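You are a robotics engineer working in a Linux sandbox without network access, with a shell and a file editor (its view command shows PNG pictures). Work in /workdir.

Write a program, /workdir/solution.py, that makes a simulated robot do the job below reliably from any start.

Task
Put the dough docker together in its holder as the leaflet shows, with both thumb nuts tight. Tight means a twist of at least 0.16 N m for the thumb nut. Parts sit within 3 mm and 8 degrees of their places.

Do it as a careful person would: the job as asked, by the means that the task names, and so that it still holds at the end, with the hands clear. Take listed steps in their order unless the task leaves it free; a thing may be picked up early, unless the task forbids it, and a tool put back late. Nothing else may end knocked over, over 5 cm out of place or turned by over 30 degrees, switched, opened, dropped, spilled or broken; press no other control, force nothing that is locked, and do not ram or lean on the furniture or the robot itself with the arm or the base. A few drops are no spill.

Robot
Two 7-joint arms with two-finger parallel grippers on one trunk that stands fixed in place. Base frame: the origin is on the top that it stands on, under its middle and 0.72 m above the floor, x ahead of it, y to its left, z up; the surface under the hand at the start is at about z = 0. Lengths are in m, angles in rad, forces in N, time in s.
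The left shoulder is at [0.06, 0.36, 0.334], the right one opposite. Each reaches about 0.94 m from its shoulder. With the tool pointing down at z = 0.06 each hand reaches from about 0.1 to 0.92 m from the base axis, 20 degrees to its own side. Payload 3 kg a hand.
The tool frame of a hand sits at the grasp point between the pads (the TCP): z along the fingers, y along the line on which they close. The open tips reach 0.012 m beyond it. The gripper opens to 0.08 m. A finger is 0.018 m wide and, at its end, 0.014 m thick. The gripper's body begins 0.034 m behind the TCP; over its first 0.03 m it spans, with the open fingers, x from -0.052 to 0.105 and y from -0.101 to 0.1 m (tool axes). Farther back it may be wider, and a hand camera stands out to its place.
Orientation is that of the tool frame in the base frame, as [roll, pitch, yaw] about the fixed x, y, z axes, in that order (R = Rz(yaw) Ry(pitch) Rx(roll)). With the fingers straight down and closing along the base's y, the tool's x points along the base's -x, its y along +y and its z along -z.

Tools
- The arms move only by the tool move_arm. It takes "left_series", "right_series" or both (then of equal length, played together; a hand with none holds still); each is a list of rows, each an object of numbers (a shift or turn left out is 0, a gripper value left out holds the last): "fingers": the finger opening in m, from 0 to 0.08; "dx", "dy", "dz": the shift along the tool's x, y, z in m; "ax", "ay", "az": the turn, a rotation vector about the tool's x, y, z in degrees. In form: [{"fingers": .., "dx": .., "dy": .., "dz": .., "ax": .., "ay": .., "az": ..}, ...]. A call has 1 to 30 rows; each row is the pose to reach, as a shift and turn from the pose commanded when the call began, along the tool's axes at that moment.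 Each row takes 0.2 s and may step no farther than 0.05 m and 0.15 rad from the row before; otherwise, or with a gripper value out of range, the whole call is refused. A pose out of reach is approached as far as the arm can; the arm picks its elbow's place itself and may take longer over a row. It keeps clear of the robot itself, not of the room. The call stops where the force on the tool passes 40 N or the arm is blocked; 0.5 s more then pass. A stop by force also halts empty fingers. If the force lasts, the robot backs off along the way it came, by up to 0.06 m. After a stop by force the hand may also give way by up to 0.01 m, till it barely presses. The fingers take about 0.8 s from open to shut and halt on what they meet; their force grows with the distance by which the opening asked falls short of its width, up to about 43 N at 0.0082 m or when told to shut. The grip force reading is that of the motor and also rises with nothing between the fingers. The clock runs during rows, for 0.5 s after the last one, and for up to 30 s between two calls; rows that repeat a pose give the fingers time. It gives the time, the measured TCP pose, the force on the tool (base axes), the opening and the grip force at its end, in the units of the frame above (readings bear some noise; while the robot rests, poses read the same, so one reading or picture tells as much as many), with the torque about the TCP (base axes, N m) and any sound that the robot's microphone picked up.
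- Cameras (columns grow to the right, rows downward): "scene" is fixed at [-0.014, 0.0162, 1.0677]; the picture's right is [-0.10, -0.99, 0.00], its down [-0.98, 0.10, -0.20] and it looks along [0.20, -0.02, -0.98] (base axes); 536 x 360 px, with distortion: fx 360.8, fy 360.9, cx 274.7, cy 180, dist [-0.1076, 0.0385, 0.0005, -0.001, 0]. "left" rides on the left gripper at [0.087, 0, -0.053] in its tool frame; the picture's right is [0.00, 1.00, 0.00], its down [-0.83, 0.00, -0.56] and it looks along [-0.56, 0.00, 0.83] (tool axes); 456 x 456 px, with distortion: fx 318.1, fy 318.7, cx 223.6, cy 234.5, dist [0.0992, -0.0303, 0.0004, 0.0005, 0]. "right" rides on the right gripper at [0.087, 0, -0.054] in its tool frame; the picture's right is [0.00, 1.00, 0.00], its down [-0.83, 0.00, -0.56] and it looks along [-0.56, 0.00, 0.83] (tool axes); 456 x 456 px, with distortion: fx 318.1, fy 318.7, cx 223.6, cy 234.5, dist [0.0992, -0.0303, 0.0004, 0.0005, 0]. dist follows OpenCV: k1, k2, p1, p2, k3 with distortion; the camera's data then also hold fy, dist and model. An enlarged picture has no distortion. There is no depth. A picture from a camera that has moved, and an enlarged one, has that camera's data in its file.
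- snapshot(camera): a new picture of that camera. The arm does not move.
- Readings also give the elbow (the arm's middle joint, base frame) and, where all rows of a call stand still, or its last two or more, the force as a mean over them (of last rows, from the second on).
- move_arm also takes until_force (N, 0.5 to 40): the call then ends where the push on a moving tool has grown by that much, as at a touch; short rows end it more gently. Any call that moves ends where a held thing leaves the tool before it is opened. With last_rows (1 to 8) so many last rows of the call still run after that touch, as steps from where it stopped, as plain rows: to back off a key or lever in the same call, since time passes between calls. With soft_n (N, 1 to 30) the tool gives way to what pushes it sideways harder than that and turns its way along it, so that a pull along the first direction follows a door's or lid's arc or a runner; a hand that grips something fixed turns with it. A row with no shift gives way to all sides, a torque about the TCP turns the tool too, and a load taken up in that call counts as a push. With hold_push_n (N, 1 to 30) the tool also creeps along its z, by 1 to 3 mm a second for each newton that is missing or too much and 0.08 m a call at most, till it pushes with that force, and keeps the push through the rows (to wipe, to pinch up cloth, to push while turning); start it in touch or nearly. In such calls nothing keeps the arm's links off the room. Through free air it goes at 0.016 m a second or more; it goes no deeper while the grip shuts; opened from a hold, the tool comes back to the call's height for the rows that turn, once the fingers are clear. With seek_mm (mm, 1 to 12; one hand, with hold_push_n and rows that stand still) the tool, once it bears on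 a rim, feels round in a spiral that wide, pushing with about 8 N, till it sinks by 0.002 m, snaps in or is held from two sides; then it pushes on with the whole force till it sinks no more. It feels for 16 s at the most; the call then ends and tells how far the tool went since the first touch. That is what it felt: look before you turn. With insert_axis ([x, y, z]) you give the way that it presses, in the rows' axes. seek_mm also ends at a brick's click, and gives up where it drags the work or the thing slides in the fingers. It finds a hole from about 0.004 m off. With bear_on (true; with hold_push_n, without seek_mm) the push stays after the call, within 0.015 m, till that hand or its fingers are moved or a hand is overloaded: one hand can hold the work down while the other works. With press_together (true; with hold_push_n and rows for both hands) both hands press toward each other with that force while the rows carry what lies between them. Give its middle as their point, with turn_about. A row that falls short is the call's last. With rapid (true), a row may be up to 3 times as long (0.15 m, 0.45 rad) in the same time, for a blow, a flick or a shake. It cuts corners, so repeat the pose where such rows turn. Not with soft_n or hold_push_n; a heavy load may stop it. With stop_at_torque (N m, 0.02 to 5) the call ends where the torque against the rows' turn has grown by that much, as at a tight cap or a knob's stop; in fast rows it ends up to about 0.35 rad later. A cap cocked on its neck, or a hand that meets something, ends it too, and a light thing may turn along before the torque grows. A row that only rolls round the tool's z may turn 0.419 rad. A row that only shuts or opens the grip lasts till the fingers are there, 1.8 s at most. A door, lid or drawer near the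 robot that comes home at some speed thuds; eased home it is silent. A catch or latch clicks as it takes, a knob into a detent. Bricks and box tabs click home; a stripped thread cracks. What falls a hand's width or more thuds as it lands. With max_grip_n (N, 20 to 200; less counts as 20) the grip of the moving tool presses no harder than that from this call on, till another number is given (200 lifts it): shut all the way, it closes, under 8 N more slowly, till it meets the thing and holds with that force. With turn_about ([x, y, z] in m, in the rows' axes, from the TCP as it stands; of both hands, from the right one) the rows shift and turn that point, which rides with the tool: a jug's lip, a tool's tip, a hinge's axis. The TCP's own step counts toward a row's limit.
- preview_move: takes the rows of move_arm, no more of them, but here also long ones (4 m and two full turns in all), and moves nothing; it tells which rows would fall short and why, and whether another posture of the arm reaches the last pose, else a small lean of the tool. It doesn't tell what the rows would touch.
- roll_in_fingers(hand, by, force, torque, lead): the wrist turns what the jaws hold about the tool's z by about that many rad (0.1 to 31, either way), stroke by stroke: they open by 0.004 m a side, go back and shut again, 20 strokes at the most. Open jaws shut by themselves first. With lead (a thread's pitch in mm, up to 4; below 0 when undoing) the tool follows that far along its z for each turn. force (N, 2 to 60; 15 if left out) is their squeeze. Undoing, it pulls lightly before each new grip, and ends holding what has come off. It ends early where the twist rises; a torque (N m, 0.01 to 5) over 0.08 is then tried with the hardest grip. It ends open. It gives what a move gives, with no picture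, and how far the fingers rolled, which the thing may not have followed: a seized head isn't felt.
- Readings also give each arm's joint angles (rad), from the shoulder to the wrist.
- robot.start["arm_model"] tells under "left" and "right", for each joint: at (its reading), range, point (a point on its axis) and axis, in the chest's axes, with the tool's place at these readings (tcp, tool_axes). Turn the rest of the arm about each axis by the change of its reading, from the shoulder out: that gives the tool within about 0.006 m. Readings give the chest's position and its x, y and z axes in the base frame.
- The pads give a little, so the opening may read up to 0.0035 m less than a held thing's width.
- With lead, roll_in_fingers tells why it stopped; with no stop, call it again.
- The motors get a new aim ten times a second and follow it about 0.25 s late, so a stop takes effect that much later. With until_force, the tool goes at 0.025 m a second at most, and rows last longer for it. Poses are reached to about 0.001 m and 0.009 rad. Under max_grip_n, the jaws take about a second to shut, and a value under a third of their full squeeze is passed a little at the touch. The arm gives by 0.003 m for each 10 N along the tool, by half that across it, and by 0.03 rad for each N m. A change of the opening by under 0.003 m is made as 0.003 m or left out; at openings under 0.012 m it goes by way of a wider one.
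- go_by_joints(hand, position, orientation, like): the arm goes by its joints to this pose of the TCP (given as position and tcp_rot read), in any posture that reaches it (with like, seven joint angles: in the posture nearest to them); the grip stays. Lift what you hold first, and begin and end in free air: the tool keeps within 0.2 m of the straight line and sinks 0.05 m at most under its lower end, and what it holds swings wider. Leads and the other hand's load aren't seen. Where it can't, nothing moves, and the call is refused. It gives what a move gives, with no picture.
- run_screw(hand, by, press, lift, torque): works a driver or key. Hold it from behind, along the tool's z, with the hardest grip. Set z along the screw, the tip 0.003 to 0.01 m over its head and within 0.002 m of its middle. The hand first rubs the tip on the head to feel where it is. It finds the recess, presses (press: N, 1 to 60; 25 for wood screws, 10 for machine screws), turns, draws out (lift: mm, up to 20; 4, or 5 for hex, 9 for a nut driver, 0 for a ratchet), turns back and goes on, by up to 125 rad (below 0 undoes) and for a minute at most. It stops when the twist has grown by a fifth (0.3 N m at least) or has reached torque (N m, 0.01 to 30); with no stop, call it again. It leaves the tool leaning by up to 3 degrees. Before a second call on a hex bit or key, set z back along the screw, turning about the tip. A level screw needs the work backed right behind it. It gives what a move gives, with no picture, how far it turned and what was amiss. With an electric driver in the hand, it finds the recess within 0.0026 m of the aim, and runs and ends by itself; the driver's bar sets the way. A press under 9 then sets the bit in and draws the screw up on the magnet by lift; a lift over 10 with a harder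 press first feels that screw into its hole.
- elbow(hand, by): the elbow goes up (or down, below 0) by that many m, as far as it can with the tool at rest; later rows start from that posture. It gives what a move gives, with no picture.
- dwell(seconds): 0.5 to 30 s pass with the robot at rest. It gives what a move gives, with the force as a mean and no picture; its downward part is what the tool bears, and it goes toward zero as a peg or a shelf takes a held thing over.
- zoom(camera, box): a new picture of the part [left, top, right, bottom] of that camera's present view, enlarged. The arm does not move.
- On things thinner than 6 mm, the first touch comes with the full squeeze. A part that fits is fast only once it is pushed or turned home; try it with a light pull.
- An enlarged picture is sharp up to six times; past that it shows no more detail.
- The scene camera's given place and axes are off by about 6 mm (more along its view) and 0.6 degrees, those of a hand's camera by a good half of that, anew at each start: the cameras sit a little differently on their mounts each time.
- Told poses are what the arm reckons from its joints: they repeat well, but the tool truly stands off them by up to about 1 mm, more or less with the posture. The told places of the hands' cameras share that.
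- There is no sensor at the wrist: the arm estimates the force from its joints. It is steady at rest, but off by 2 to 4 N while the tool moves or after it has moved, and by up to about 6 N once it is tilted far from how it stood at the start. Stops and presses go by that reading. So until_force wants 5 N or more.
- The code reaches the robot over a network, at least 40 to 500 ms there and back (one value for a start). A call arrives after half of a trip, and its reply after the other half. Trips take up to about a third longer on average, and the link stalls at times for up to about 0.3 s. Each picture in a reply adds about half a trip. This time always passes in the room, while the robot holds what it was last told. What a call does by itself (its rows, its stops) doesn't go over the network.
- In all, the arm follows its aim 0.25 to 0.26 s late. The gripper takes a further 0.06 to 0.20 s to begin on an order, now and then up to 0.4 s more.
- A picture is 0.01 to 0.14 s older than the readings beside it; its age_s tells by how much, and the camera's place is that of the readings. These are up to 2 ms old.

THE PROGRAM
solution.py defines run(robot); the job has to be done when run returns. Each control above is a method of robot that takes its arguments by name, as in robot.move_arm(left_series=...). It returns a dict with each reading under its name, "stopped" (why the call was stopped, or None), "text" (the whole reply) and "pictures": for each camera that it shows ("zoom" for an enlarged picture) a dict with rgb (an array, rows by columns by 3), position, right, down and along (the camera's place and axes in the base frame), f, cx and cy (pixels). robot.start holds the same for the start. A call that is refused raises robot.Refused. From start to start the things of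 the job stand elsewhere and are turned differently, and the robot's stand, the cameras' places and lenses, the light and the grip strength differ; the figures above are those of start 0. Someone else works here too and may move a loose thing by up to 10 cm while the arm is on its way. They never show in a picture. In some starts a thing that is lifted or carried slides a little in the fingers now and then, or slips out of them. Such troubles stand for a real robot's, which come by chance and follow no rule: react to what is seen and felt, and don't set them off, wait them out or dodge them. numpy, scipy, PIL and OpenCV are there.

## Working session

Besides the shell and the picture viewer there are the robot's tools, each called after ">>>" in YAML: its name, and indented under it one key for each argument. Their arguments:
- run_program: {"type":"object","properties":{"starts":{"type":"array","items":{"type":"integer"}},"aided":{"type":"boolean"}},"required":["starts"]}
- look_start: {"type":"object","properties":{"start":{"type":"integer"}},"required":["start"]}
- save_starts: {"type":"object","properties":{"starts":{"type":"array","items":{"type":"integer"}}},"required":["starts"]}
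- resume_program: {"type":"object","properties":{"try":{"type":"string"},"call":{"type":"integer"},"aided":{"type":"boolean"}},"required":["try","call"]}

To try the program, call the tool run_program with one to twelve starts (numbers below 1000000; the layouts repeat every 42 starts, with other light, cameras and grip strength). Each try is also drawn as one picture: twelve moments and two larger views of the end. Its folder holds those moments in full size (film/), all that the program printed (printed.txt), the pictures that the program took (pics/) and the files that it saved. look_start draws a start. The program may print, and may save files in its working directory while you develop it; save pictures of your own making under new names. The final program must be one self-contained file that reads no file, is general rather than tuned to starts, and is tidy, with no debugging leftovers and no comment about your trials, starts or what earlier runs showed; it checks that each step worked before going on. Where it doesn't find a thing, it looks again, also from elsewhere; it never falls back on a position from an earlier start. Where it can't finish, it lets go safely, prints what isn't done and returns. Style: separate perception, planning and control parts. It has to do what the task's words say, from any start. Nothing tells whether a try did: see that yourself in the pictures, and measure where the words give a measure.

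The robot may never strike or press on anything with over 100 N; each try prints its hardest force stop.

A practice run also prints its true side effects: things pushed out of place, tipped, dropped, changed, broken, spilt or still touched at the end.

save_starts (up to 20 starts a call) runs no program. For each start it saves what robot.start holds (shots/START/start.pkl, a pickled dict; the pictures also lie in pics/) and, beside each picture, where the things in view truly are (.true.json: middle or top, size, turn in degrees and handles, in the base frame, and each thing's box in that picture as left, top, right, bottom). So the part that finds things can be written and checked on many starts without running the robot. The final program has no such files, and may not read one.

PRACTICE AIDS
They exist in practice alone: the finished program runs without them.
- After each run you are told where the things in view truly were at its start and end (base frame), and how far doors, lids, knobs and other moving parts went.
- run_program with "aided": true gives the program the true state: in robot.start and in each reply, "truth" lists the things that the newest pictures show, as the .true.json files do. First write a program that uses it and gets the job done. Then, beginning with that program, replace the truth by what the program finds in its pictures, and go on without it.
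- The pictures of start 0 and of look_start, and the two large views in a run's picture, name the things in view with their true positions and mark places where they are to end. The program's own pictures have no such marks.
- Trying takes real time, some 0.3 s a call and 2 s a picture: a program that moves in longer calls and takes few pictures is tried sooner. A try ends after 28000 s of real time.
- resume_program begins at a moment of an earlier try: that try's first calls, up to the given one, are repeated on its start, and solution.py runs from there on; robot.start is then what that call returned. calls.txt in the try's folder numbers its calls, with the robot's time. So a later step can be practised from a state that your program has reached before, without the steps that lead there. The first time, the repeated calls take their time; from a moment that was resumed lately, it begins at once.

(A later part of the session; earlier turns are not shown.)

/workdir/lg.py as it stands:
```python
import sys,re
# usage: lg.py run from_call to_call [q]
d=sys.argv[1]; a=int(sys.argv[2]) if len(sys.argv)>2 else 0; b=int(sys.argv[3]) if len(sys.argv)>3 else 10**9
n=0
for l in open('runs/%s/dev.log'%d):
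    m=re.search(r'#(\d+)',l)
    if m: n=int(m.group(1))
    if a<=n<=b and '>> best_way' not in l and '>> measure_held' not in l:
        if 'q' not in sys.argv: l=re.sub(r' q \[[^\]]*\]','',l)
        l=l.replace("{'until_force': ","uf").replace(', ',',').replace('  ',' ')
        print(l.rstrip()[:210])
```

>>> run_program:
  starts: [23,24,26,29]
  aided: true

```text
start 23: the program ran to its end; ended at 1648 s after 1001 calls; force stops 0; side effects: none; picture: runs/029_start23/film.png
truly, at the start (base frame, m): brass collar middle [0.241, -0.221, 0.005], turned -75.0 degrees; pin wheel middle [0.334, -0.123, 0.005], turned -114.0 degrees; red spacer middle [0.148, 0.218, 0.005], turned -53.0 degrees; pin wheel middle [0.276, 0.164, 0.005], turned 136.0 degrees; red spacer middle [0.195, -0.129, 0.005], turned 178.0 degrees; pin wheel middle [0.37, 0.061, 0.005], turned 110.0 degrees; red spacer middle [0.43, -0.115, 0.005], turned 102.0 degrees; pin wheel middle [0.166, 0.073, 0.005], turned -51.0 degrees; red spacer middle [0.402, -0.357, 0.005], turned 10.0 degrees; pin wheel middle [0.592, 0.057, 0.005], turned -132.0 degrees; red spacer middle [0.254, 0.074, 0.005], turned 54.0 degrees; pin wheel middle [0.407, 0.156, 0.005], turned -169.0 degrees; brass collar middle [0.485, -0.148, 0.005], turned -131.0 degrees; side plate middle [0.459, -0.274, 0.005], turned -165.0 degrees; thumb nut middle [0.301, -0.24, 0.008], turned -81.0 degrees; thumb nut middle [0.451, 0.084, 0.008], turned 62.0 degrees
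truly, at the end (base frame, m): pin wheel middle [0.28, -0.03, 0.032], turned 148.0 degrees; pin wheel middle [0.281, -0.029, 0.07], turned 32.0 degrees; pin wheel middle [0.28, -0.03, 0.108], turned -30.0 degrees; pin wheel middle [0.281, -0.029, 0.051], turned -40.0 degrees; red spacer middle [0.149, 0.361, 0.01], turned 109.0 degrees; pin wheel middle [0.592, 0.057, 0.005], turned -132.0 degrees; pin wheel middle [0.281, -0.029, 0.089], turned -166.0 degrees; brass collar middle [0.504, -0.105, 0.005], turned 170.0 degrees; side plate middle [0.461, -0.279, 0.005], turned -166.0 degrees; thumb nut middle [0.301, -0.24, 0.008], turned -81.0 degrees; thumb nut middle [0.451, 0.084, 0.008], turned 62.0 degrees; parmesan jar middle [0.255, 0.405, 0.043], turned -84.0 degrees; docker frame middle [0.374, -0.03, 0.086], turned -90.0 degrees; oak caddy middle [0.315, 0.6, 0.019], turned -90.0 degrees
(test drop) collar
(test drop) collar
(test drop) collar
(test drop) collar
(test drop) wheel
(test drop) spacer
(test drop) wheel
(test drop) wheel
(test drop) spacer
(test drop) spacer
Not done, because no spacer could be picked up. Still to do: spacer, wheel, collar, plate, nut, nut.

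start 24: the program ran to its end; ended at 2709 s after 1517 calls; force stops 0; side effects: none; picture: runs/029_start24/film.png
truly, at the start (base frame, m): brass collar middle [0.172, -0.022, 0.005], turned -180.0 degrees; pin wheel middle [0.157, 0.061, 0.005], turned 75.0 degrees; pin wheel middle [0.267, 0.222, 0.005], turned -33.0 degrees; pin wheel middle [0.157, 0.196, 0.005], turned -81.0 degrees; red spacer middle [0.208, -0.112, 0.005], turned -53.0 degrees; pin wheel middle [0.385, 0.219, 0.005], turned 179.0 degrees; red spacer middle [0.32, -0.336, 0.005], turned 107.0 degrees; pin wheel middle [0.486, 0.083, 0.005], turned 60.0 degrees; red spacer middle [0.413, 0.039, 0.005], turned -85.0 degrees; pin wheel middle [0.497, 0.209, 0.005], turned 159.0 degrees; brass collar middle [0.218, -0.189, 0.005], turned -95.0 degrees; side plate middle [0.406, -0.154, 0.005], turned -130.0 degrees; thumb nut middle [0.271, -0.114, 0.008], turned -96.0 degrees; thumb nut middle [0.416, -0.251, 0.008], turned -143.0 degrees; docker leaflet middle [0.593, -0.331, 0.12], turned -84.0 degrees; docker frame middle [0.374, -0.03, 0.086], turned -90.0 degrees
truly, at the end (base frame, m): brass collar middle [0.427, 0.226, 0.005], turned 152.0 degrees; pin wheel middle [0.279, -0.03, 0.032], turned 89.0 degrees; pin wheel middle [0.279, -0.03, 0.07], turned -122.0 degrees; pin wheel middle [0.279, -0.029, 0.089], turned 164.0 degrees; red spacer middle [0.398, -0.048, 0.015], turned -31.0 degrees; pin wheel middle [0.279, -0.03, 0.108], turned 90.0 degrees; pin wheel middle [0.279, -0.03, 0.051], turned 75.0 degrees; pin wheel middle [0.497, 0.209, 0.005], turned 159.0 degrees; side plate middle [0.406, -0.154, 0.005], turned -130.0 degrees; thumb nut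 middle [0.271, -0.114, 0.008], turned -96.0 degrees; thumb nut middle [0.416, -0.251, 0.008], turned -143.0 degrees; docker frame middle [0.373, -0.03, 0.086], turned -90.0 degrees; oil cruet middle [0.425, 0.32, 0.063], turned -85.0 degrees; garlic jar middle [0.34, 0.32, 0.043], turned -88.0 degrees; chilli jar middle [0.255, 0.32, 0.043], turned -92.0 degrees
truly, parts that move: left window handle turns from 0 (shut) to 90 (open) degrees: 0 at the start, 0 to 0 on the way, 0 at the end
(test drop) collar
(test drop) collar
(test drop) collar
(test drop) collar
(test drop) collar
(test drop) collar
(test drop) collar
(test drop) spacer
(test drop) spacer
(test drop) wheel
Not done, because no spacer could be picked up. Still to do: spacer, wheel, collar, plate, nut, nut.

start 26: the program ran to its end; ended at 1617 s after 986 calls; force stops 0; side effects: none; picture: runs/029_start26/film.png
truly, at the start (base frame, m): brass collar middle [0.422, 0.056, 0.005], turned -51.0 degrees; pin wheel middle [0.142, -0.138, 0.005], turned 174.0 degrees; red spacer middle [0.208, -0.087, 0.005], turned 57.0 degrees; pin wheel middle [0.186, 0.103, 0.005], turned -112.0 degrees; red spacer middle [0.55, -0.033, 0.005], turned -81.0 degrees; pin wheel middle [0.249, -0.15, 0.005], turned -180.0 degrees; red spacer middle [0.457, -0.101, 0.005], turned 21.0 degrees; pin wheel middle [0.285, 0.219, 0.005], turned -2.0 degrees; red spacer middle [0.281, -0.305, 0.005], turned 14.0 degrees; pin wheel middle [0.575, 0.056, 0.005], turned 114.0 degrees; red spacer middle [0.414, -0.112, 0.005], turned 102.0 degrees; pin wheel middle [0.47, 0.181, 0.005], turned -144.0 degrees; brass collar middle [0.328, 0.13, 0.005], turned -55.0 degrees; side plate middle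 [0.192, -0.249, 0.005], turned 79.0 degrees; thumb nut middle [0.335, -0.296, 0.008], turned -135.0 degrees; thumb nut middle [0.33, -0.122, 0.008], turned 64.0 degrees
truly, at the end (base frame, m): pin wheel middle [0.38, -0.623, 0.005], turned 131.0 degrees; pin wheel middle [0.279, -0.03, 0.051], turned -108.0 degrees; pin wheel middle [0.28, -0.03, 0.032], turned -180.0 degrees; pin wheel middle [0.279, -0.031, 0.07], turned 59.0 degrees; red spacer middle [0.279, -0.031, 0.117], turned 97.0 degrees; pin wheel middle [0.279, -0.031, 0.108], turned 61.0 degrees; pin wheel middle [0.279, -0.03, 0.089], turned -132.0 degrees; brass collar middle [0.328, 0.13, 0.005], turned -55.0 degrees; side plate middle [0.192, -0.249, 0.005], turned 79.0 degrees; thumb nut middle [0.335, -0.296, 0.008], turned -135.0 degrees; thumb nut middle [0.329, -0.123, 0.008], turned 61.0 degrees; docker frame middle [0.373, -0.03, 0.086], turned -90.0 degrees
(test drop) wheel
(test drop) spacer
(test drop) spacer
(test drop) wheel
(test drop) wheel
(test drop) spacer
(test drop) spacer
(test drop) spacer
(test drop) wheel
the wheel slipped out of the right hand
(test drop) spacer
the spacer slipped out of the right hand
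Not done, because no wheel is in sight. Still to do: wheel, collar, plate, nut, nut.

start 29: the program ran to its end; ended at 1303 s after 795 calls; force stops 0; side effects: none; picture: runs/029_start29/film.png
truly, at the start (base frame, m): brass collar middle [0.189, -0.229, 0.005], turned 54.0 degrees; pin wheel middle [0.183, 0.207, 0.005], turned -66.0 degrees; red spacer middle [0.521, 0.024, 0.005], turned 92.0 degrees; pin wheel middle [0.279, 0.21, 0.005], turned 102.0 degrees; red spacer middle [0.255, -0.022, 0.005], turned 133.0 degrees; pin wheel middle [0.17, -0.02, 0.005], turned 159.0 degrees; red spacer middle [0.401, -0.064, 0.005], turned 71.0 degrees; pin wheel middle [0.334, 0.327, 0.005], turned 172.0 degrees; red spacer middle [0.244, -0.113, 0.005], turned -173.0 degrees; pin wheel middle [0.5, 0.244, 0.005], turned 88.0 degrees; red spacer middle [0.443, -0.218, 0.005], turned 125.0 degrees; pin wheel middle [0.454, 0.332, 0.005], turned 64.0 degrees; brass collar middle [0.354, -0.05, 0.005], turned -55.0 degrees; side plate middle [0.398, -0.126, 0.005], turned -108.0 degrees; thumb nut middle [0.291, -0.104, 0.008], turned -15.0 degrees; thumb nut middle [0.461, -0.039, 0.008], turned -40.0 degrees
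truly, at the end (base frame, m): brass collar middle [0.281, 0.07, 0.135], turned -68.0 degrees; pin wheel middle [0.281, 0.07, 0.07], turned 30.0 degrees; red spacer middle [0.28, 0.069, 0.098], turned -59.0 degrees; pin wheel middle [0.281, 0.069, 0.032], turned 60.0 degrees; pin wheel middle [0.281, 0.07, 0.051], turned 135.0 degrees; pin wheel middle [0.281, 0.07, 0.089], turned 76.0 degrees; pin wheel middle [0.281, 0.07, 0.108], turned 90.0 degrees; pin wheel middle [0.281, 0.07, 0.126], turned 105.0 degrees; side plate middle [-0.037, -0.219, 0.005], turned 154.0 degrees; thumb nut middle [0.291, -0.104, 0.008], turned -15.0 degrees; thumb nut middle [0.461, -0.039, 0.008], turned -40.0 degrees; chilli jar middle [0.255, 0.42, 0.043], turned -92.0 degrees; docker frame middle [0.374, 0.07, 0.086], turned -90.0 degrees; garlic jar middle [0.34, 0.42, 0.043], turned -88.0 degrees; parmesan jar middle [0.255, 0.505, 0.043], turned -84.0 degrees
(test drop) spacer
(test drop) spacer
(test drop) wheel
the wheel slipped out of the left hand
(test drop) collar
(test drop) plate
(test drop) plate
(test drop) plate
Not done, because no plate could be picked up. Still to do: plate, nut, nut.
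```

```bash
cd /workdir; for s in 23 24 26 29; do echo "== $s"; grep -E "DROP|STRAY |ASTRAY|WIDE|OTHER|REFUSED|limit" runs/029_start$s/dev.log | cut -c1-200 | sed 's/ truth.*wheel/ truth wheel/; s/\[[0-9, ]*\] spot//' | awk '{k=$0; sub(/^ *[0-9.]+ /,"",k); if(k!=p) print; p=k}' | head -40; done
```

```text
== 23
 154.6 DROP collar [-0.014, 0.064, 0.0]
 175.9 DROP collar [0.077, -0.024, 0.0]
 241.5 STRAY collar  [0.36, -0.05, 0.012] -> 0.87 [0.36, -0.053, 0.03] lean 0 truth [('collar', [0.359, -0.054, 0.026], 180)]
 241.5 << best_way collar ASTRAY [359.6, -53.4, 34.8] y0.7 l0.2 -> left [359.6, -61.1, 38.2] h-90.0 t33.0 o37 w25 cost 3.80 None
 276.9 << best_way collar ASTRAY [359.5, -53.3, 30.7] y0.8 l0.1 -> left [365.7, -68.6, 41.9] h-104.8 t48.0 o0 w0 cost 0.30 [ 9.85233567e-05 -2.75438501e-02 -1.50000000e-03]
 364.7 STRAY collar  [0.361, -0.048, 0.012] -> 0.85 [0.361, -0.05, 0.028] lean 1 truth [('collar', [0.361, -0.051, 0.026], 180)]
 364.7 << best_way collar ASTRAY [361.1, -50.3, 32.7] y0.7 l0.6 -> right [369.2, -63.8, 43.9] h-89.8 t48.0 o0 w0 cost 1.11 [ 0.0001089  -0.03044487 -0.0015    ]
 466.4 STRAY collar  [0.362, -0.05, 0.012] -> 0.87 [0.362, -0.053, 0.026] lean 0 truth [('collar', [0.361, -0.053, 0.026], 180)]
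 466.4 << best_way collar ASTRAY [361.6, -53.0, 30.6] y1.2 l0.3 -> left [361.6, -64.9, 42.0] h-89.8 t33.0 o0 w0 cost 1.19 [ 9.94831930e-05 -2.78121883e-02 -1.50000000e-03]
 573.0 STRAY collar  [0.362, -0.056, 0.012] -> 0.85 [0.361, -0.06, 0.026] lean 1 truth [('collar', [0.361, -0.061, 0.026], 180)]
 573.0 << best_way collar ASTRAY [361.1, -60.3, 30.9] y3.1 l0.8 -> right [361.1, -66.9, 42.3] h90.2 t-30.0 o0 w0 cost 1.55 [ 7.3111811e-05 -2.0439628e-02 -1.5000000e-03]
 642.2 DROP collar [0.08, -0.061, 0.0]
 666.1 DROP collar [-0.041, 0.074, 0.0]
 789.5 DROP wheel [0.09, -0.035, 0.0]
 869.5 DROP spacer [-0.0, 0.03, 0.0]
 972.3 DROP wheel [0.037, 0.02, 0.0]
1156.1 DROP wheel [-0.014, -0.041, -0.0]
1305.7 DROP spacer [0.037, -0.072, 0.0]
1348.2 DROP spacer [-0.001, 0.013, 0.0]
1417.5 STRAY spacer  [0.15, 0.361, 0.012] -> 0.74 [0.15, 0.361, 0.016] lean 90 truth [('spacer', [0.149, 0.361, 0.01], 90)]
1417.5 << best_way spacer ASTRAY [154.6, 362.7, 15.8] y-71.1 l90.0 -> None None
1495.3 STRAY spacer  [0.15, 0.36, 0.012] -> 0.73 [0.15, 0.361, 0.02] lean 90 truth [('spacer', [0.149, 0.361, 0.01], 90)]
1495.3 << best_way spacer ASTRAY [145.2, 359.2, 20.1] y-70.4 l89.8 -> None None
1573.8 STRAY spacer  [0.15, 0.36, 0.012] -> 0.75 [0.15, 0.361, 0.007] lean 90 truth [('spacer', [0.149, 0.361, 0.01], 90)]
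1573.8 << best_way spacer ASTRAY [145.1, 359.8, 6.9] y-71.1 l90.0 -> None None
1648.3 STRAY spacer  [0.15, 0.361, 0.012] -> 0.74 [0.15, 0.361, 0.016] lean 90 truth [('spacer', [0.149, 0.361, 0.01], 90)]
1648.3 << best_way spacer ASTRAY [145.2, 359.1, 15.8] y-70.7 l90.0 -> None None
== 24
 135.1 DROP collar [-0.018, 0.043, 0.0]
 200.1 STRAY collar  [0.219, 0.19, 0.012] -> 0.73 [0.217, 0.188, 0.006] lean 89 truth [('collar', [0.218, 0.189, 0.012], 90)]
 200.1 << best_way collar ASTRAY [221.4, 188.2, 6.0] y98.9 l89.0 -> right [217.5, 188.2, 16.4] h175.0 t-30.0 o37 w25 cost 3.88 None
 293.4 STRAY collar  [0.219, 0.19, 0.012] -> 0.73 [0.217, 0.19, 0.01] lean 90 truth [('collar', [0.218, 0.189, 0.012], 90)]
 293.4 << best_way collar ASTRAY [212.9, 190.3, 9.9] y91.8 l89.8 -> right [218.8, 190.4, 15.7] h5.0 t-18.0 o37 w25 cost 4.02 None
 384.3 DROP collar [0.139, 0.069, 0.0]
 453.4 STRAY collar  [0.398, 0.028, 0.005] -> 0.89 [0.399, 0.032, 0.017] lean 0 truth [('spacer', [0.403, 0.036, 0.005], 0), ('collar', [0.399, 0.033, 0.015], 0)]
 460.0 << best_way collar ASTRAY [398.5, 32.3, 21.7] y1.1 l0.4 -> left [400.4, 39.4, 20.1] h-105.0 t-30.0 o37 w25 cost 0.86 None
 520.5 DROP collar [-0.057, -0.032, 0.0]
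 542.1 DROP collar [-0.036, 0.052, 0.0]
 577.0 DROP collar [0.065, 0.014, 0.0]
 612.9 DROP collar [-0.065, -0.073, 0.0]
 632.8 DROP collar [-0.004, 0.028, 0.0]
 720.6 STRAY collar  [0.281, 0.007, 0.012] -> 0.88 [0.279, -0.008, 0.028] lean 0 truth [('collar', [0.28, -0.008, 0.026], 0)]
 720.6 << best_way collar ASTRAY [279.4, -8.0, 32.3] y1.8 l0.4 -> right [273.6, 1.0, 43.5] h165.0 t48.0 o0 w0 cost 0.93 [ 3.15183035e-06  2.98243575e-02 -1.50000000e-03]
 834.8 STRAY collar  [0.282, 0.021, 0.012] -> 0.72 [0.281, 0.021, 0.014] lean 90 truth [('collar', [0.282, 0.021, 0.012], 90)]
 834.8 << best_way collar ASTRAY [281.1, 16.4, 14.4] y0.5 l89.8 -> right [281.0, 29.6, 17.1] h90.0 t48.0 o37 w25 cost 2.27 None
1001.9 DROP spacer [0.12, -0.028, 0.0]
1074.5 STRAY spacer  [0.399, -0.054, 0.012] -> 0.90 [0.397, -0.056, 0.016] lean 0 truth [('spacer', [0.398, -0.056, 0.015], 0)]
1074.5 << best_way spacer ASTRAY [396.6, -55.8, 21.1] y-0.4 l0.1 -> left [396.5, -68.3, 31.8] h-90.3 t48.0 o0 w0 cost 0.86 [-0.00013262 -0.02415174 -0.0015    ]
1184.2 STRAY spacer  [0.399, -0.053, 0.012] -> 0.90 [0.397, -0.055, 0.017] lean 0 truth [('spacer', [0.398, -0.055, 0.015], 0)]
1184.2 << best_way spacer ASTRAY [397.4, -54.6, 21.7] y-0.5 l0.1 -> right [397.4, -65.6, 32.6] h-90.3 t33.0 o0 w0 cost 1.07 [-0.00013915 -0.02534113 -0.0015    ]
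1290.3 STRAY spacer  [0.4, -0.056, 0.012] -> 0.90 [0.398, -0.058, 0.016] lean 0 truth [('spacer', [0.399, -0.058, 0.015], 0)]
1290.3 << best_way spacer ASTRAY [397.6, -57.9, 20.6] y-0.1 l0.2 -> left [396.4, -68.7, 31.6] h-105.3 t33.0 o0 w0 cost 1.57 [-0.00012117 -0.02206713 -0.0015    ]
1402.4 STRAY spacer  [0.4, -0.054, 0.012] -> 0.89 [0.399, -0.056, 0.016] lean 0 truth [('spacer', [0.4, -0.056, 0.015], 0)]
1402.4 << best_way spacer ASTRAY [398.6, -55.7, 20.6] y-0.2 l0.2 -> right [392.3, -65.6, 31.3] h-75.3 t48.0 o0 w0 cost 1.85 [-0.00013335 -0.02428396 -0.0015    ]
1512.5 STRAY spacer  [0.397, -0.053, 0.012] -> 0.89 [0.395, -0.054, 0.016] lean 0 truth [('spacer', [0.397, -0.055, 0.015], 0)]
1512.5 << best_way spacer ASTRAY [395.2, -54.4, 20.6] y-0.1 l0.2 -> None None
1591.4 DROP spacer [0.122, 0.047, -0.0]
1723.5 DROP wheel [-0.042, -0.065, 0.0]
2068.9 << best_way spacer ASTRAY [395.2, -54.4, 20.6] y-0.1 l0.2 -> left [395.1, -66.9, 31.3] h-90.5 t48.0 o0 w0 cost 0.90 [-0.0002013  -0.02556755 -0.0015    ]
2171.2 STRAY spacer  [0.398, -0.052, 0.012] -> 0.89 [0.395, -0.053, 0.015] lean 0 truth [('spacer', [0.397, -0.054, 0.015], 0)]
2171.2 << best_way spacer ASTRAY [395.5, -53.1, 20.1] y-1.0 l0.1 -> right [395.4, -65.6, 30.8] h-90.5 t48.0 o0 w0 cost 1.30 [-0.00021162 -0.02687807 -0.0015    ]
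2275.8 STRAY spacer  [0.399, -0.051, 0.012] -> 0.87 [0.396, -0.051, 0.016] lean 0 truth [('spacer', [0.398, -0.052, 0.015], 0)]
2275.8 << best_way spacer ASTRAY [396.1, -51.4, 20.5] y-0.6 l0.2 -> None None
2275.8 << best_way spacer ASTRAY [396.1, -51.4, 20.5] y-0.6 l0.2 -> left [396.0, -64.0, 31.3] h-90.5 t48.0 o0 w0 cost 1.43 [-0.0002248  -0.02855199 -0.0015    ]
2392.4 STRAY spacer  [0.398, -0.05, 0.012] -> 0.82 [0.396, -0.05, 0.017] lean 0 truth [('spacer', [0.398, -0.051, 0.015], 0)]
2392.4 << best_way spacer ASTRAY [396.5, -50.4, 21.6] y0.5 l0.2 -> right [396.4, -62.9, 32.3] h-90.5 t48.0 o0 w0 cost 1.86 [-0.0002331  -0.02960611 -0.0015    ]
2502.6 STRAY spacer  [0.398, -0.049, 0.012] -> 0.82 [0.396, -0.049, 0.016] lean 0 truth [('spacer', [0.398, -0.05, 0.015], 0)]
2502.6 << best_way spacer ASTRAY [396.3, -49.4, 21.1] y-1.4 l0.3 -> None None
== 26
 272.7 DROP wheel [0.128, 0.025, 0.0]
 357.6 DROP spacer [-0.013, -0.01, -0.0]
 394.2 DROP spacer [-0.012, 0.054, 0.0]
 471.4 STRAY spacer  [0.171, 0.04, 0.012] -> 0.79 [0.17, 0.04, 0.009] lean 89 truth [('spacer', [0.17, 0.04, 0.01], 90)]
 471.4 << best_way spacer ASTRAY [170.0, 45.1, 9.4] y-1.4 l89.5 -> right [169.9, 40.6, 17.2] h-90.0 t-30.0 o34 w22 cost 2.01 None
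 510.4 #327 go_by_joints REFUSED it found no way there; nothing moved
 602.4 DROP wheel [0.075, -0.029, -0.0]
 681.0 STRAY wheel  [0.22, -0.084, 0.012] -> 0.40 [0.241, -0.067, 0.026] lean 87 truth []
 714.8 STRAY wheel  [0.332, -0.031, 0.149] -> 0.37 [0.327, -0.052, 0.184] lean 85 truth []
 754.3 DROP wheel [0.111, 0.061, 0.0]
 817.3 STRAY wheel  [0.332, -0.031, 0.149] -> 0.40 [0.311, -0.024, 0.14] lean 89 truth []
 895.9 DROP spacer [-0.07, 0.039, 0.0]
 983.2 DROP spacer [0.071, -0.015, 0.0]
1001.4 DROP spacer [-0.043, -0.071, -0.0]
1051.5 DROP wheel [0.025, 0.018, 0.0]
1130.1 STRAY wheel  [0.331, -0.03, 0.15] -> 0.25 [0.321, -0.046, 0.172] lean 71 truth []
1262.5 STRAY wheel  [0.331, -0.03, 0.15] -> 0.30 [0.334, -0.029, 0.142] lean 69 truth []
1325.8 DROP spacer [0.138, 0.06, 0.0]
1401.2 STRAY spacer  [0.384, 0.019, 0.012] -> 0.76 [0.384, 0.02, 0.01] lean 90 truth [('spacer', [0.383, 0.021, 0.01], 90)]
1401.2 << best_way spacer ASTRAY [382.9, 25.1, 9.6] y7.5 l89.7 -> right [383.5, 26.1, 16.2] h90.0 t48.0 o34 w22 cost 3.25 None
1562.4 STRAY wheel  [0.221, -0.086, 0.012] -> 0.37 [0.241, -0.055, 0.008] lean 83 truth []
1583.2 STRAY wheel  [0.315, -0.04, 0.012] -> 0.41 [0.346, -0.042, 0.005] lean 90 truth []
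1616.6 STRAY wheel  [0.332, -0.031, 0.149] -> 0.40 [0.336, -0.008, 0.164] lean 85 truth []
== 29
 233.9 DROP spacer [-0.028, 0.06, 0.0]
 255.3 DROP spacer [0.018, 0.048, 0.0]
 307.2 DROP wheel [-0.016, -0.018, 0.0]
 665.8 DROP collar [-0.04, 0.046, -0.0]
 746.4 STRAY collar  [0.223, 0.164, 0.012] -> 0.76 [0.222, 0.163, 0.013] lean 90 truth [('collar', [0.222, 0.163, 0.012], 90)]
 746.4 << best_way collar ASTRAY [226.0, 164.0, 12.8] y-79.6 l89.9 -> right [215.3, 162.6, 20.0] h5.0 t-18.0 o37 w25 cost 3.34 None
 871.4 DROP plate [0.117, 0.034, 0.0]
 902.8 DROP plate [0.062, 0.049, -0.0]
 939.1 DROP plate [-0.057, -0.034, -0.0]
 995.6 STRAY plate  [0.073, 0.275, 0.012] -> 0.53 [0.052, 0.268, 0.051] lean 86 truth []
 995.6 << best_way plate ASTRAY [53.0, 272.2, 51.3] y-176.9 l86.5 -> None None
1080.3 STRAY plate  [0.452, 0.342, 0.012] -> 0.24 [0.43, 0.361, 0.006] lean 74 truth []
1108.8 STRAY plate  [0.313, 0.07, 0.012] -> 0.44 [0.321, 0.051, 0.036] lean 88 truth []
1146.3 STRAY plate  [0.071, 0.282, 0.012] -> 0.55 [0.052, 0.269, 0.053] lean 87 truth []
1146.3 << best_way plate ASTRAY [52.8, 273.0, 53.2] y178.5 l87.4 -> None None
1225.0 STRAY plate  [0.069, 0.288, 0.012] -> 0.55 [0.051, 0.269, 0.053] lean 88 truth []
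1225.0 << best_way plate ASTRAY [52.2, 273.8, 53.2] y-4.0 l88.0 -> None None
1302.8 STRAY plate  [0.077, 0.259, 0.012] -> 0.51 [0.092, 0.283, 0.008] lean 79 truth []
1302.8 << best_way plate ASTRAY [88.4, 286.3, 8.9] y37.2 l78.7 -> None None
```

```bash
cd /workdir && for r in 24 23; do grep -A14 -E "best_way (spacer|collar) ASTRAY.* o0 w0" runs/029_start$r/dev.log | grep -E "best_way.*ASTRAY|until_force" | sed 's/ q \[[^]]*\]//; s/(left hand): the force on the tool changed.*//; s/(right hand): the force on the tool changed.*//' | cut -c1-150 | head -13; echo; done; python3 lg.py 029_start23 146 160 | cut -c1-130
```

```text
 720.6 << best_way collar ASTRAY [279.4, -8.0, 32.3] y1.8 l0.4 -> right [273.6, 1.0, 43.5] h165.0 t48.0 o0 w0 cost 0.93 [ 3.15183035e-06  2.98243575e-
 758.7 #415 move r [273.2, 1.3, 44.8] h164.9 t48.2 w0.0 F [-0.2, 1.6, 4.4] Mz -0.08 {'until_force': 6}  
 761.7 #416 move r [274.4, 35.4, 42.4] h164.9 t48.1 w0.0 F [-0.5, 1.4, 1.2] Mz -0.04 {'until_force': np.int64(18)}  
1074.5 << best_way spacer ASTRAY [396.6, -55.8, 21.1] y-0.4 l0.1 -> left [396.5, -68.3, 31.8] h-90.3 t48.0 o0 w0 cost 0.86 [-0.00013262 -0.02415174 -0
1109.9 #610 move l [396.5, -70.3, 33.8] h-90.7 t48.1 w0.0 F [2.6, -2.9, 0.7] Mz 0.21 {'until_force': 6} stopped in row 3 
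1112.0 #611 move l [396.2, -99.9, 31.6] h-90.7 t48.0 w0.0 F [2.2, -1.1, 1.7] Mz 0.19 {'until_force': np.int64(18)}  
1184.2 << best_way spacer ASTRAY [397.4, -54.6, 21.7] y-0.5 l0.1 -> right [397.4, -65.6, 32.6] h-90.3 t33.0 o0 w0 cost 1.07 [-0.00013915 -0.02534113 -
1204.7 #667 move r [397.8, -65.1, 34.2] h-90.1 t33.0 w0.0 F [-0.4, -1.4, 2.3] Mz -0.19 {'until_force': 6} stopped in row 3 
1206.8 #668 move r [397.1, -96.4, 31.9] h-90.1 t33.1 w0.0 F [0.1, 0.3, 1.9] Mz -0.07 {'until_force': np.int64(18)}  
1290.3 << best_way spacer ASTRAY [397.6, -57.9, 20.6] y-0.1 l0.2 -> left [396.4, -68.7, 31.6] h-105.3 t33.0 o0 w0 cost 1.57 [-0.00012117 -0.02206713 -
1326.0 #735 move l [396.1, -69.3, 32.8] h-105.1 t32.8 w0.0 F [0.6, -2.2, 2.5] Mz 0.12 {'until_force': 6} stopped in row 3 
1327.8 #736 move l [395.6, -96.8, 31.1] h-105.1 t32.8 w0.0 F [3.0, -1.3, 0.8] Mz 0.18 {'until_force': np.int64(18)}  
1402.4 << best_way spacer ASTRAY [398.6, -55.7, 20.6] y-0.2 l0.2 -> right [392.3, -65.6, 31.3] h-75.3 t48.0 o0 w0 cost 1.85 [-0.00013335 -0.02428396 -

 276.9 << best_way collar ASTRAY [359.5, -53.3, 30.7] y0.8 l0.1 -> left [365.7, -68.6, 41.9] h-104.8 t48.0 o0 w0 cost 0.30 [ 9.85233567e-05 -2.7543850
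 296.0 #180 move l [366.5, -69.9, 44.9] h-104.8 t47.9 w0.0 F [2.0, -1.2, 0.9] Mz 0.37 {'until_force': 6} stopped in row 3 
 297.9 #181 move l [365.9, -103.1, 42.1] h-104.8 t47.9 w0.0 F [2.7, -3.8, 1.8] Mz 0.48 {'until_force': np.int64(18)}  
 364.7 << best_way collar ASTRAY [361.1, -50.3, 32.7] y0.7 l0.6 -> right [369.2, -63.8, 43.9] h-89.8 t48.0 o0 w0 cost 1.11 [ 0.0001089  -0.03044487 -0
 385.1 #237 move r [368.4, -63.3, 44.9] h-89.9 t47.9 w0.0 F [0.7, -0.8, -0.8] Mz 0.15 {'until_force': 6}  
 387.3 #238 move r [369.1, -99.0, 42.0] h-89.8 t48.0 w0.0 F [2.1, 0.1, -4.6] Mz 0.16 {'until_force': np.int64(18)}  
 466.4 << best_way collar ASTRAY [361.6, -53.0, 30.6] y1.2 l0.3 -> left [361.6, -64.9, 42.0] h-89.8 t33.0 o0 w0 cost 1.19 [ 9.94831930e-05 -2.78121883
 504.1 #305 move l [361.9, -65.6, 44.5] h-90.0 t32.9 w0.0 F [4.2, -1.0, 6.6] Mz 0.04 {'until_force': 6}  
 506.0 #306 move l [361.4, -97.0, 40.2] h-90.0 t33.0 w0.0 F [1.9, -0.8, 1.4] Mz 0.09 {'until_force': np.int64(18)}  
 573.0 << best_way collar ASTRAY [361.1, -60.3, 30.9] y3.1 l0.8 -> right [361.1, -66.9, 42.3] h90.2 t-30.0 o0 w0 cost 1.55 [ 7.3111811e-05 -2.0439628e
 601.7 #363 move r [361.5, -67.8, 45.3] h90.3 t-29.9 w0.0 F [0.9, -0.8, -0.3] Mz 0.08 {'until_force': 6} stopped in row 3 
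 603.4 #364 move r [361.2, -93.5, 43.4] h90.3 t-30.1 w0.0 F [1.1, 0.3, -0.5] Mz -0.07 {'until_force': np.int64(18)}  

 221.9 #147 move r [489.7,-235.1,375.0] h0.1 t14.8 w79.9 F [1.3,-2.0,0.1] Mz 0.11
 226.8 #149 go_b r [267.3,-280.5,359.2] h-0.1 t30.0 w79.9 F [1.0,-0.5,-0.9] Mz 0.01
 227.8 #151 move r [313.5,-280.3,359.6] h-0.0 t30.2 w79.9 F [-0.2,-1.5,-1.4] Mz 0.01
 228.9 #153 move r [266.9,-235.6,359.1] h0.3 t29.9 w79.9 F [0.4,-1.0,-0.2] Mz -0.02
 233.1 #155 go_b r [399.5,-50.4,321.1] h-0.1 t33.8 w79.9 F [0.1,-2.0,-0.8] Mz 0.03
 234.8 #157 go_b r [280.4,-50.6,313.5] h-0.1 t12.0 w79.9 F [1.7,-0.7,1.1] Mz 0.15
 237.6 #159 go_b r [346.9,-128.1,313.4] h79.9 t11.9 w79.9 F [0.9,-1.5,0.6] Mz 0.02
```

```bash
cd /workdir && wc -l src/*.py && cat build.py && cat ed.py && ls runs | tail -12
```

```text
    94 src/a_common.py
   211 src/b_models.py
   216 src/c_vision.py
   278 src/d_survey.py
   506 src/e_plan.py
   183 src/f_control.py
   625 src/g_job.py
  2113 total
import glob,sys
s=''.join(open(f).read() for f in sorted(glob.glob('/workdir/src/*.py')))
if 'final' not in sys.argv:
    s+=open('/workdir/devtail.py').read()
    for a in sys.argv[1:]: s+=open(a).read()
open('/workdir/solution.py','w').write(s); compile(s,'solution.py','exec'); print(len(s.split('\n')),'lines')
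def sub(p,a,b,n=1):
    p='/workdir/'+p if '/' in p or p.startswith('dev') else __import__('glob').glob('/workdir/src/%s*.py'%p)[0]
    s=open(p).read(); assert s.count(a)>=1,('missing',a[:60]); assert n==0 or s.count(a)==n,('count',s.count(a),a[:60]); open(p,'w').write(s.replace(a,b))
def between(p,a,b,new):
    p=__import__('glob').glob('/workdir/src/%s*.py'%p)[0]
    s=open(p).read(); i=s.index(a); j=s.index(b,i+1) if b else len(s); open(p,'w').write(s[:i]+new+s[j:])
026_start21
027_start18
027_start22
027_start7
028_start13
028_start14
028_start19
028_start9
029_start23
029_start24
029_start26
029_start29
```

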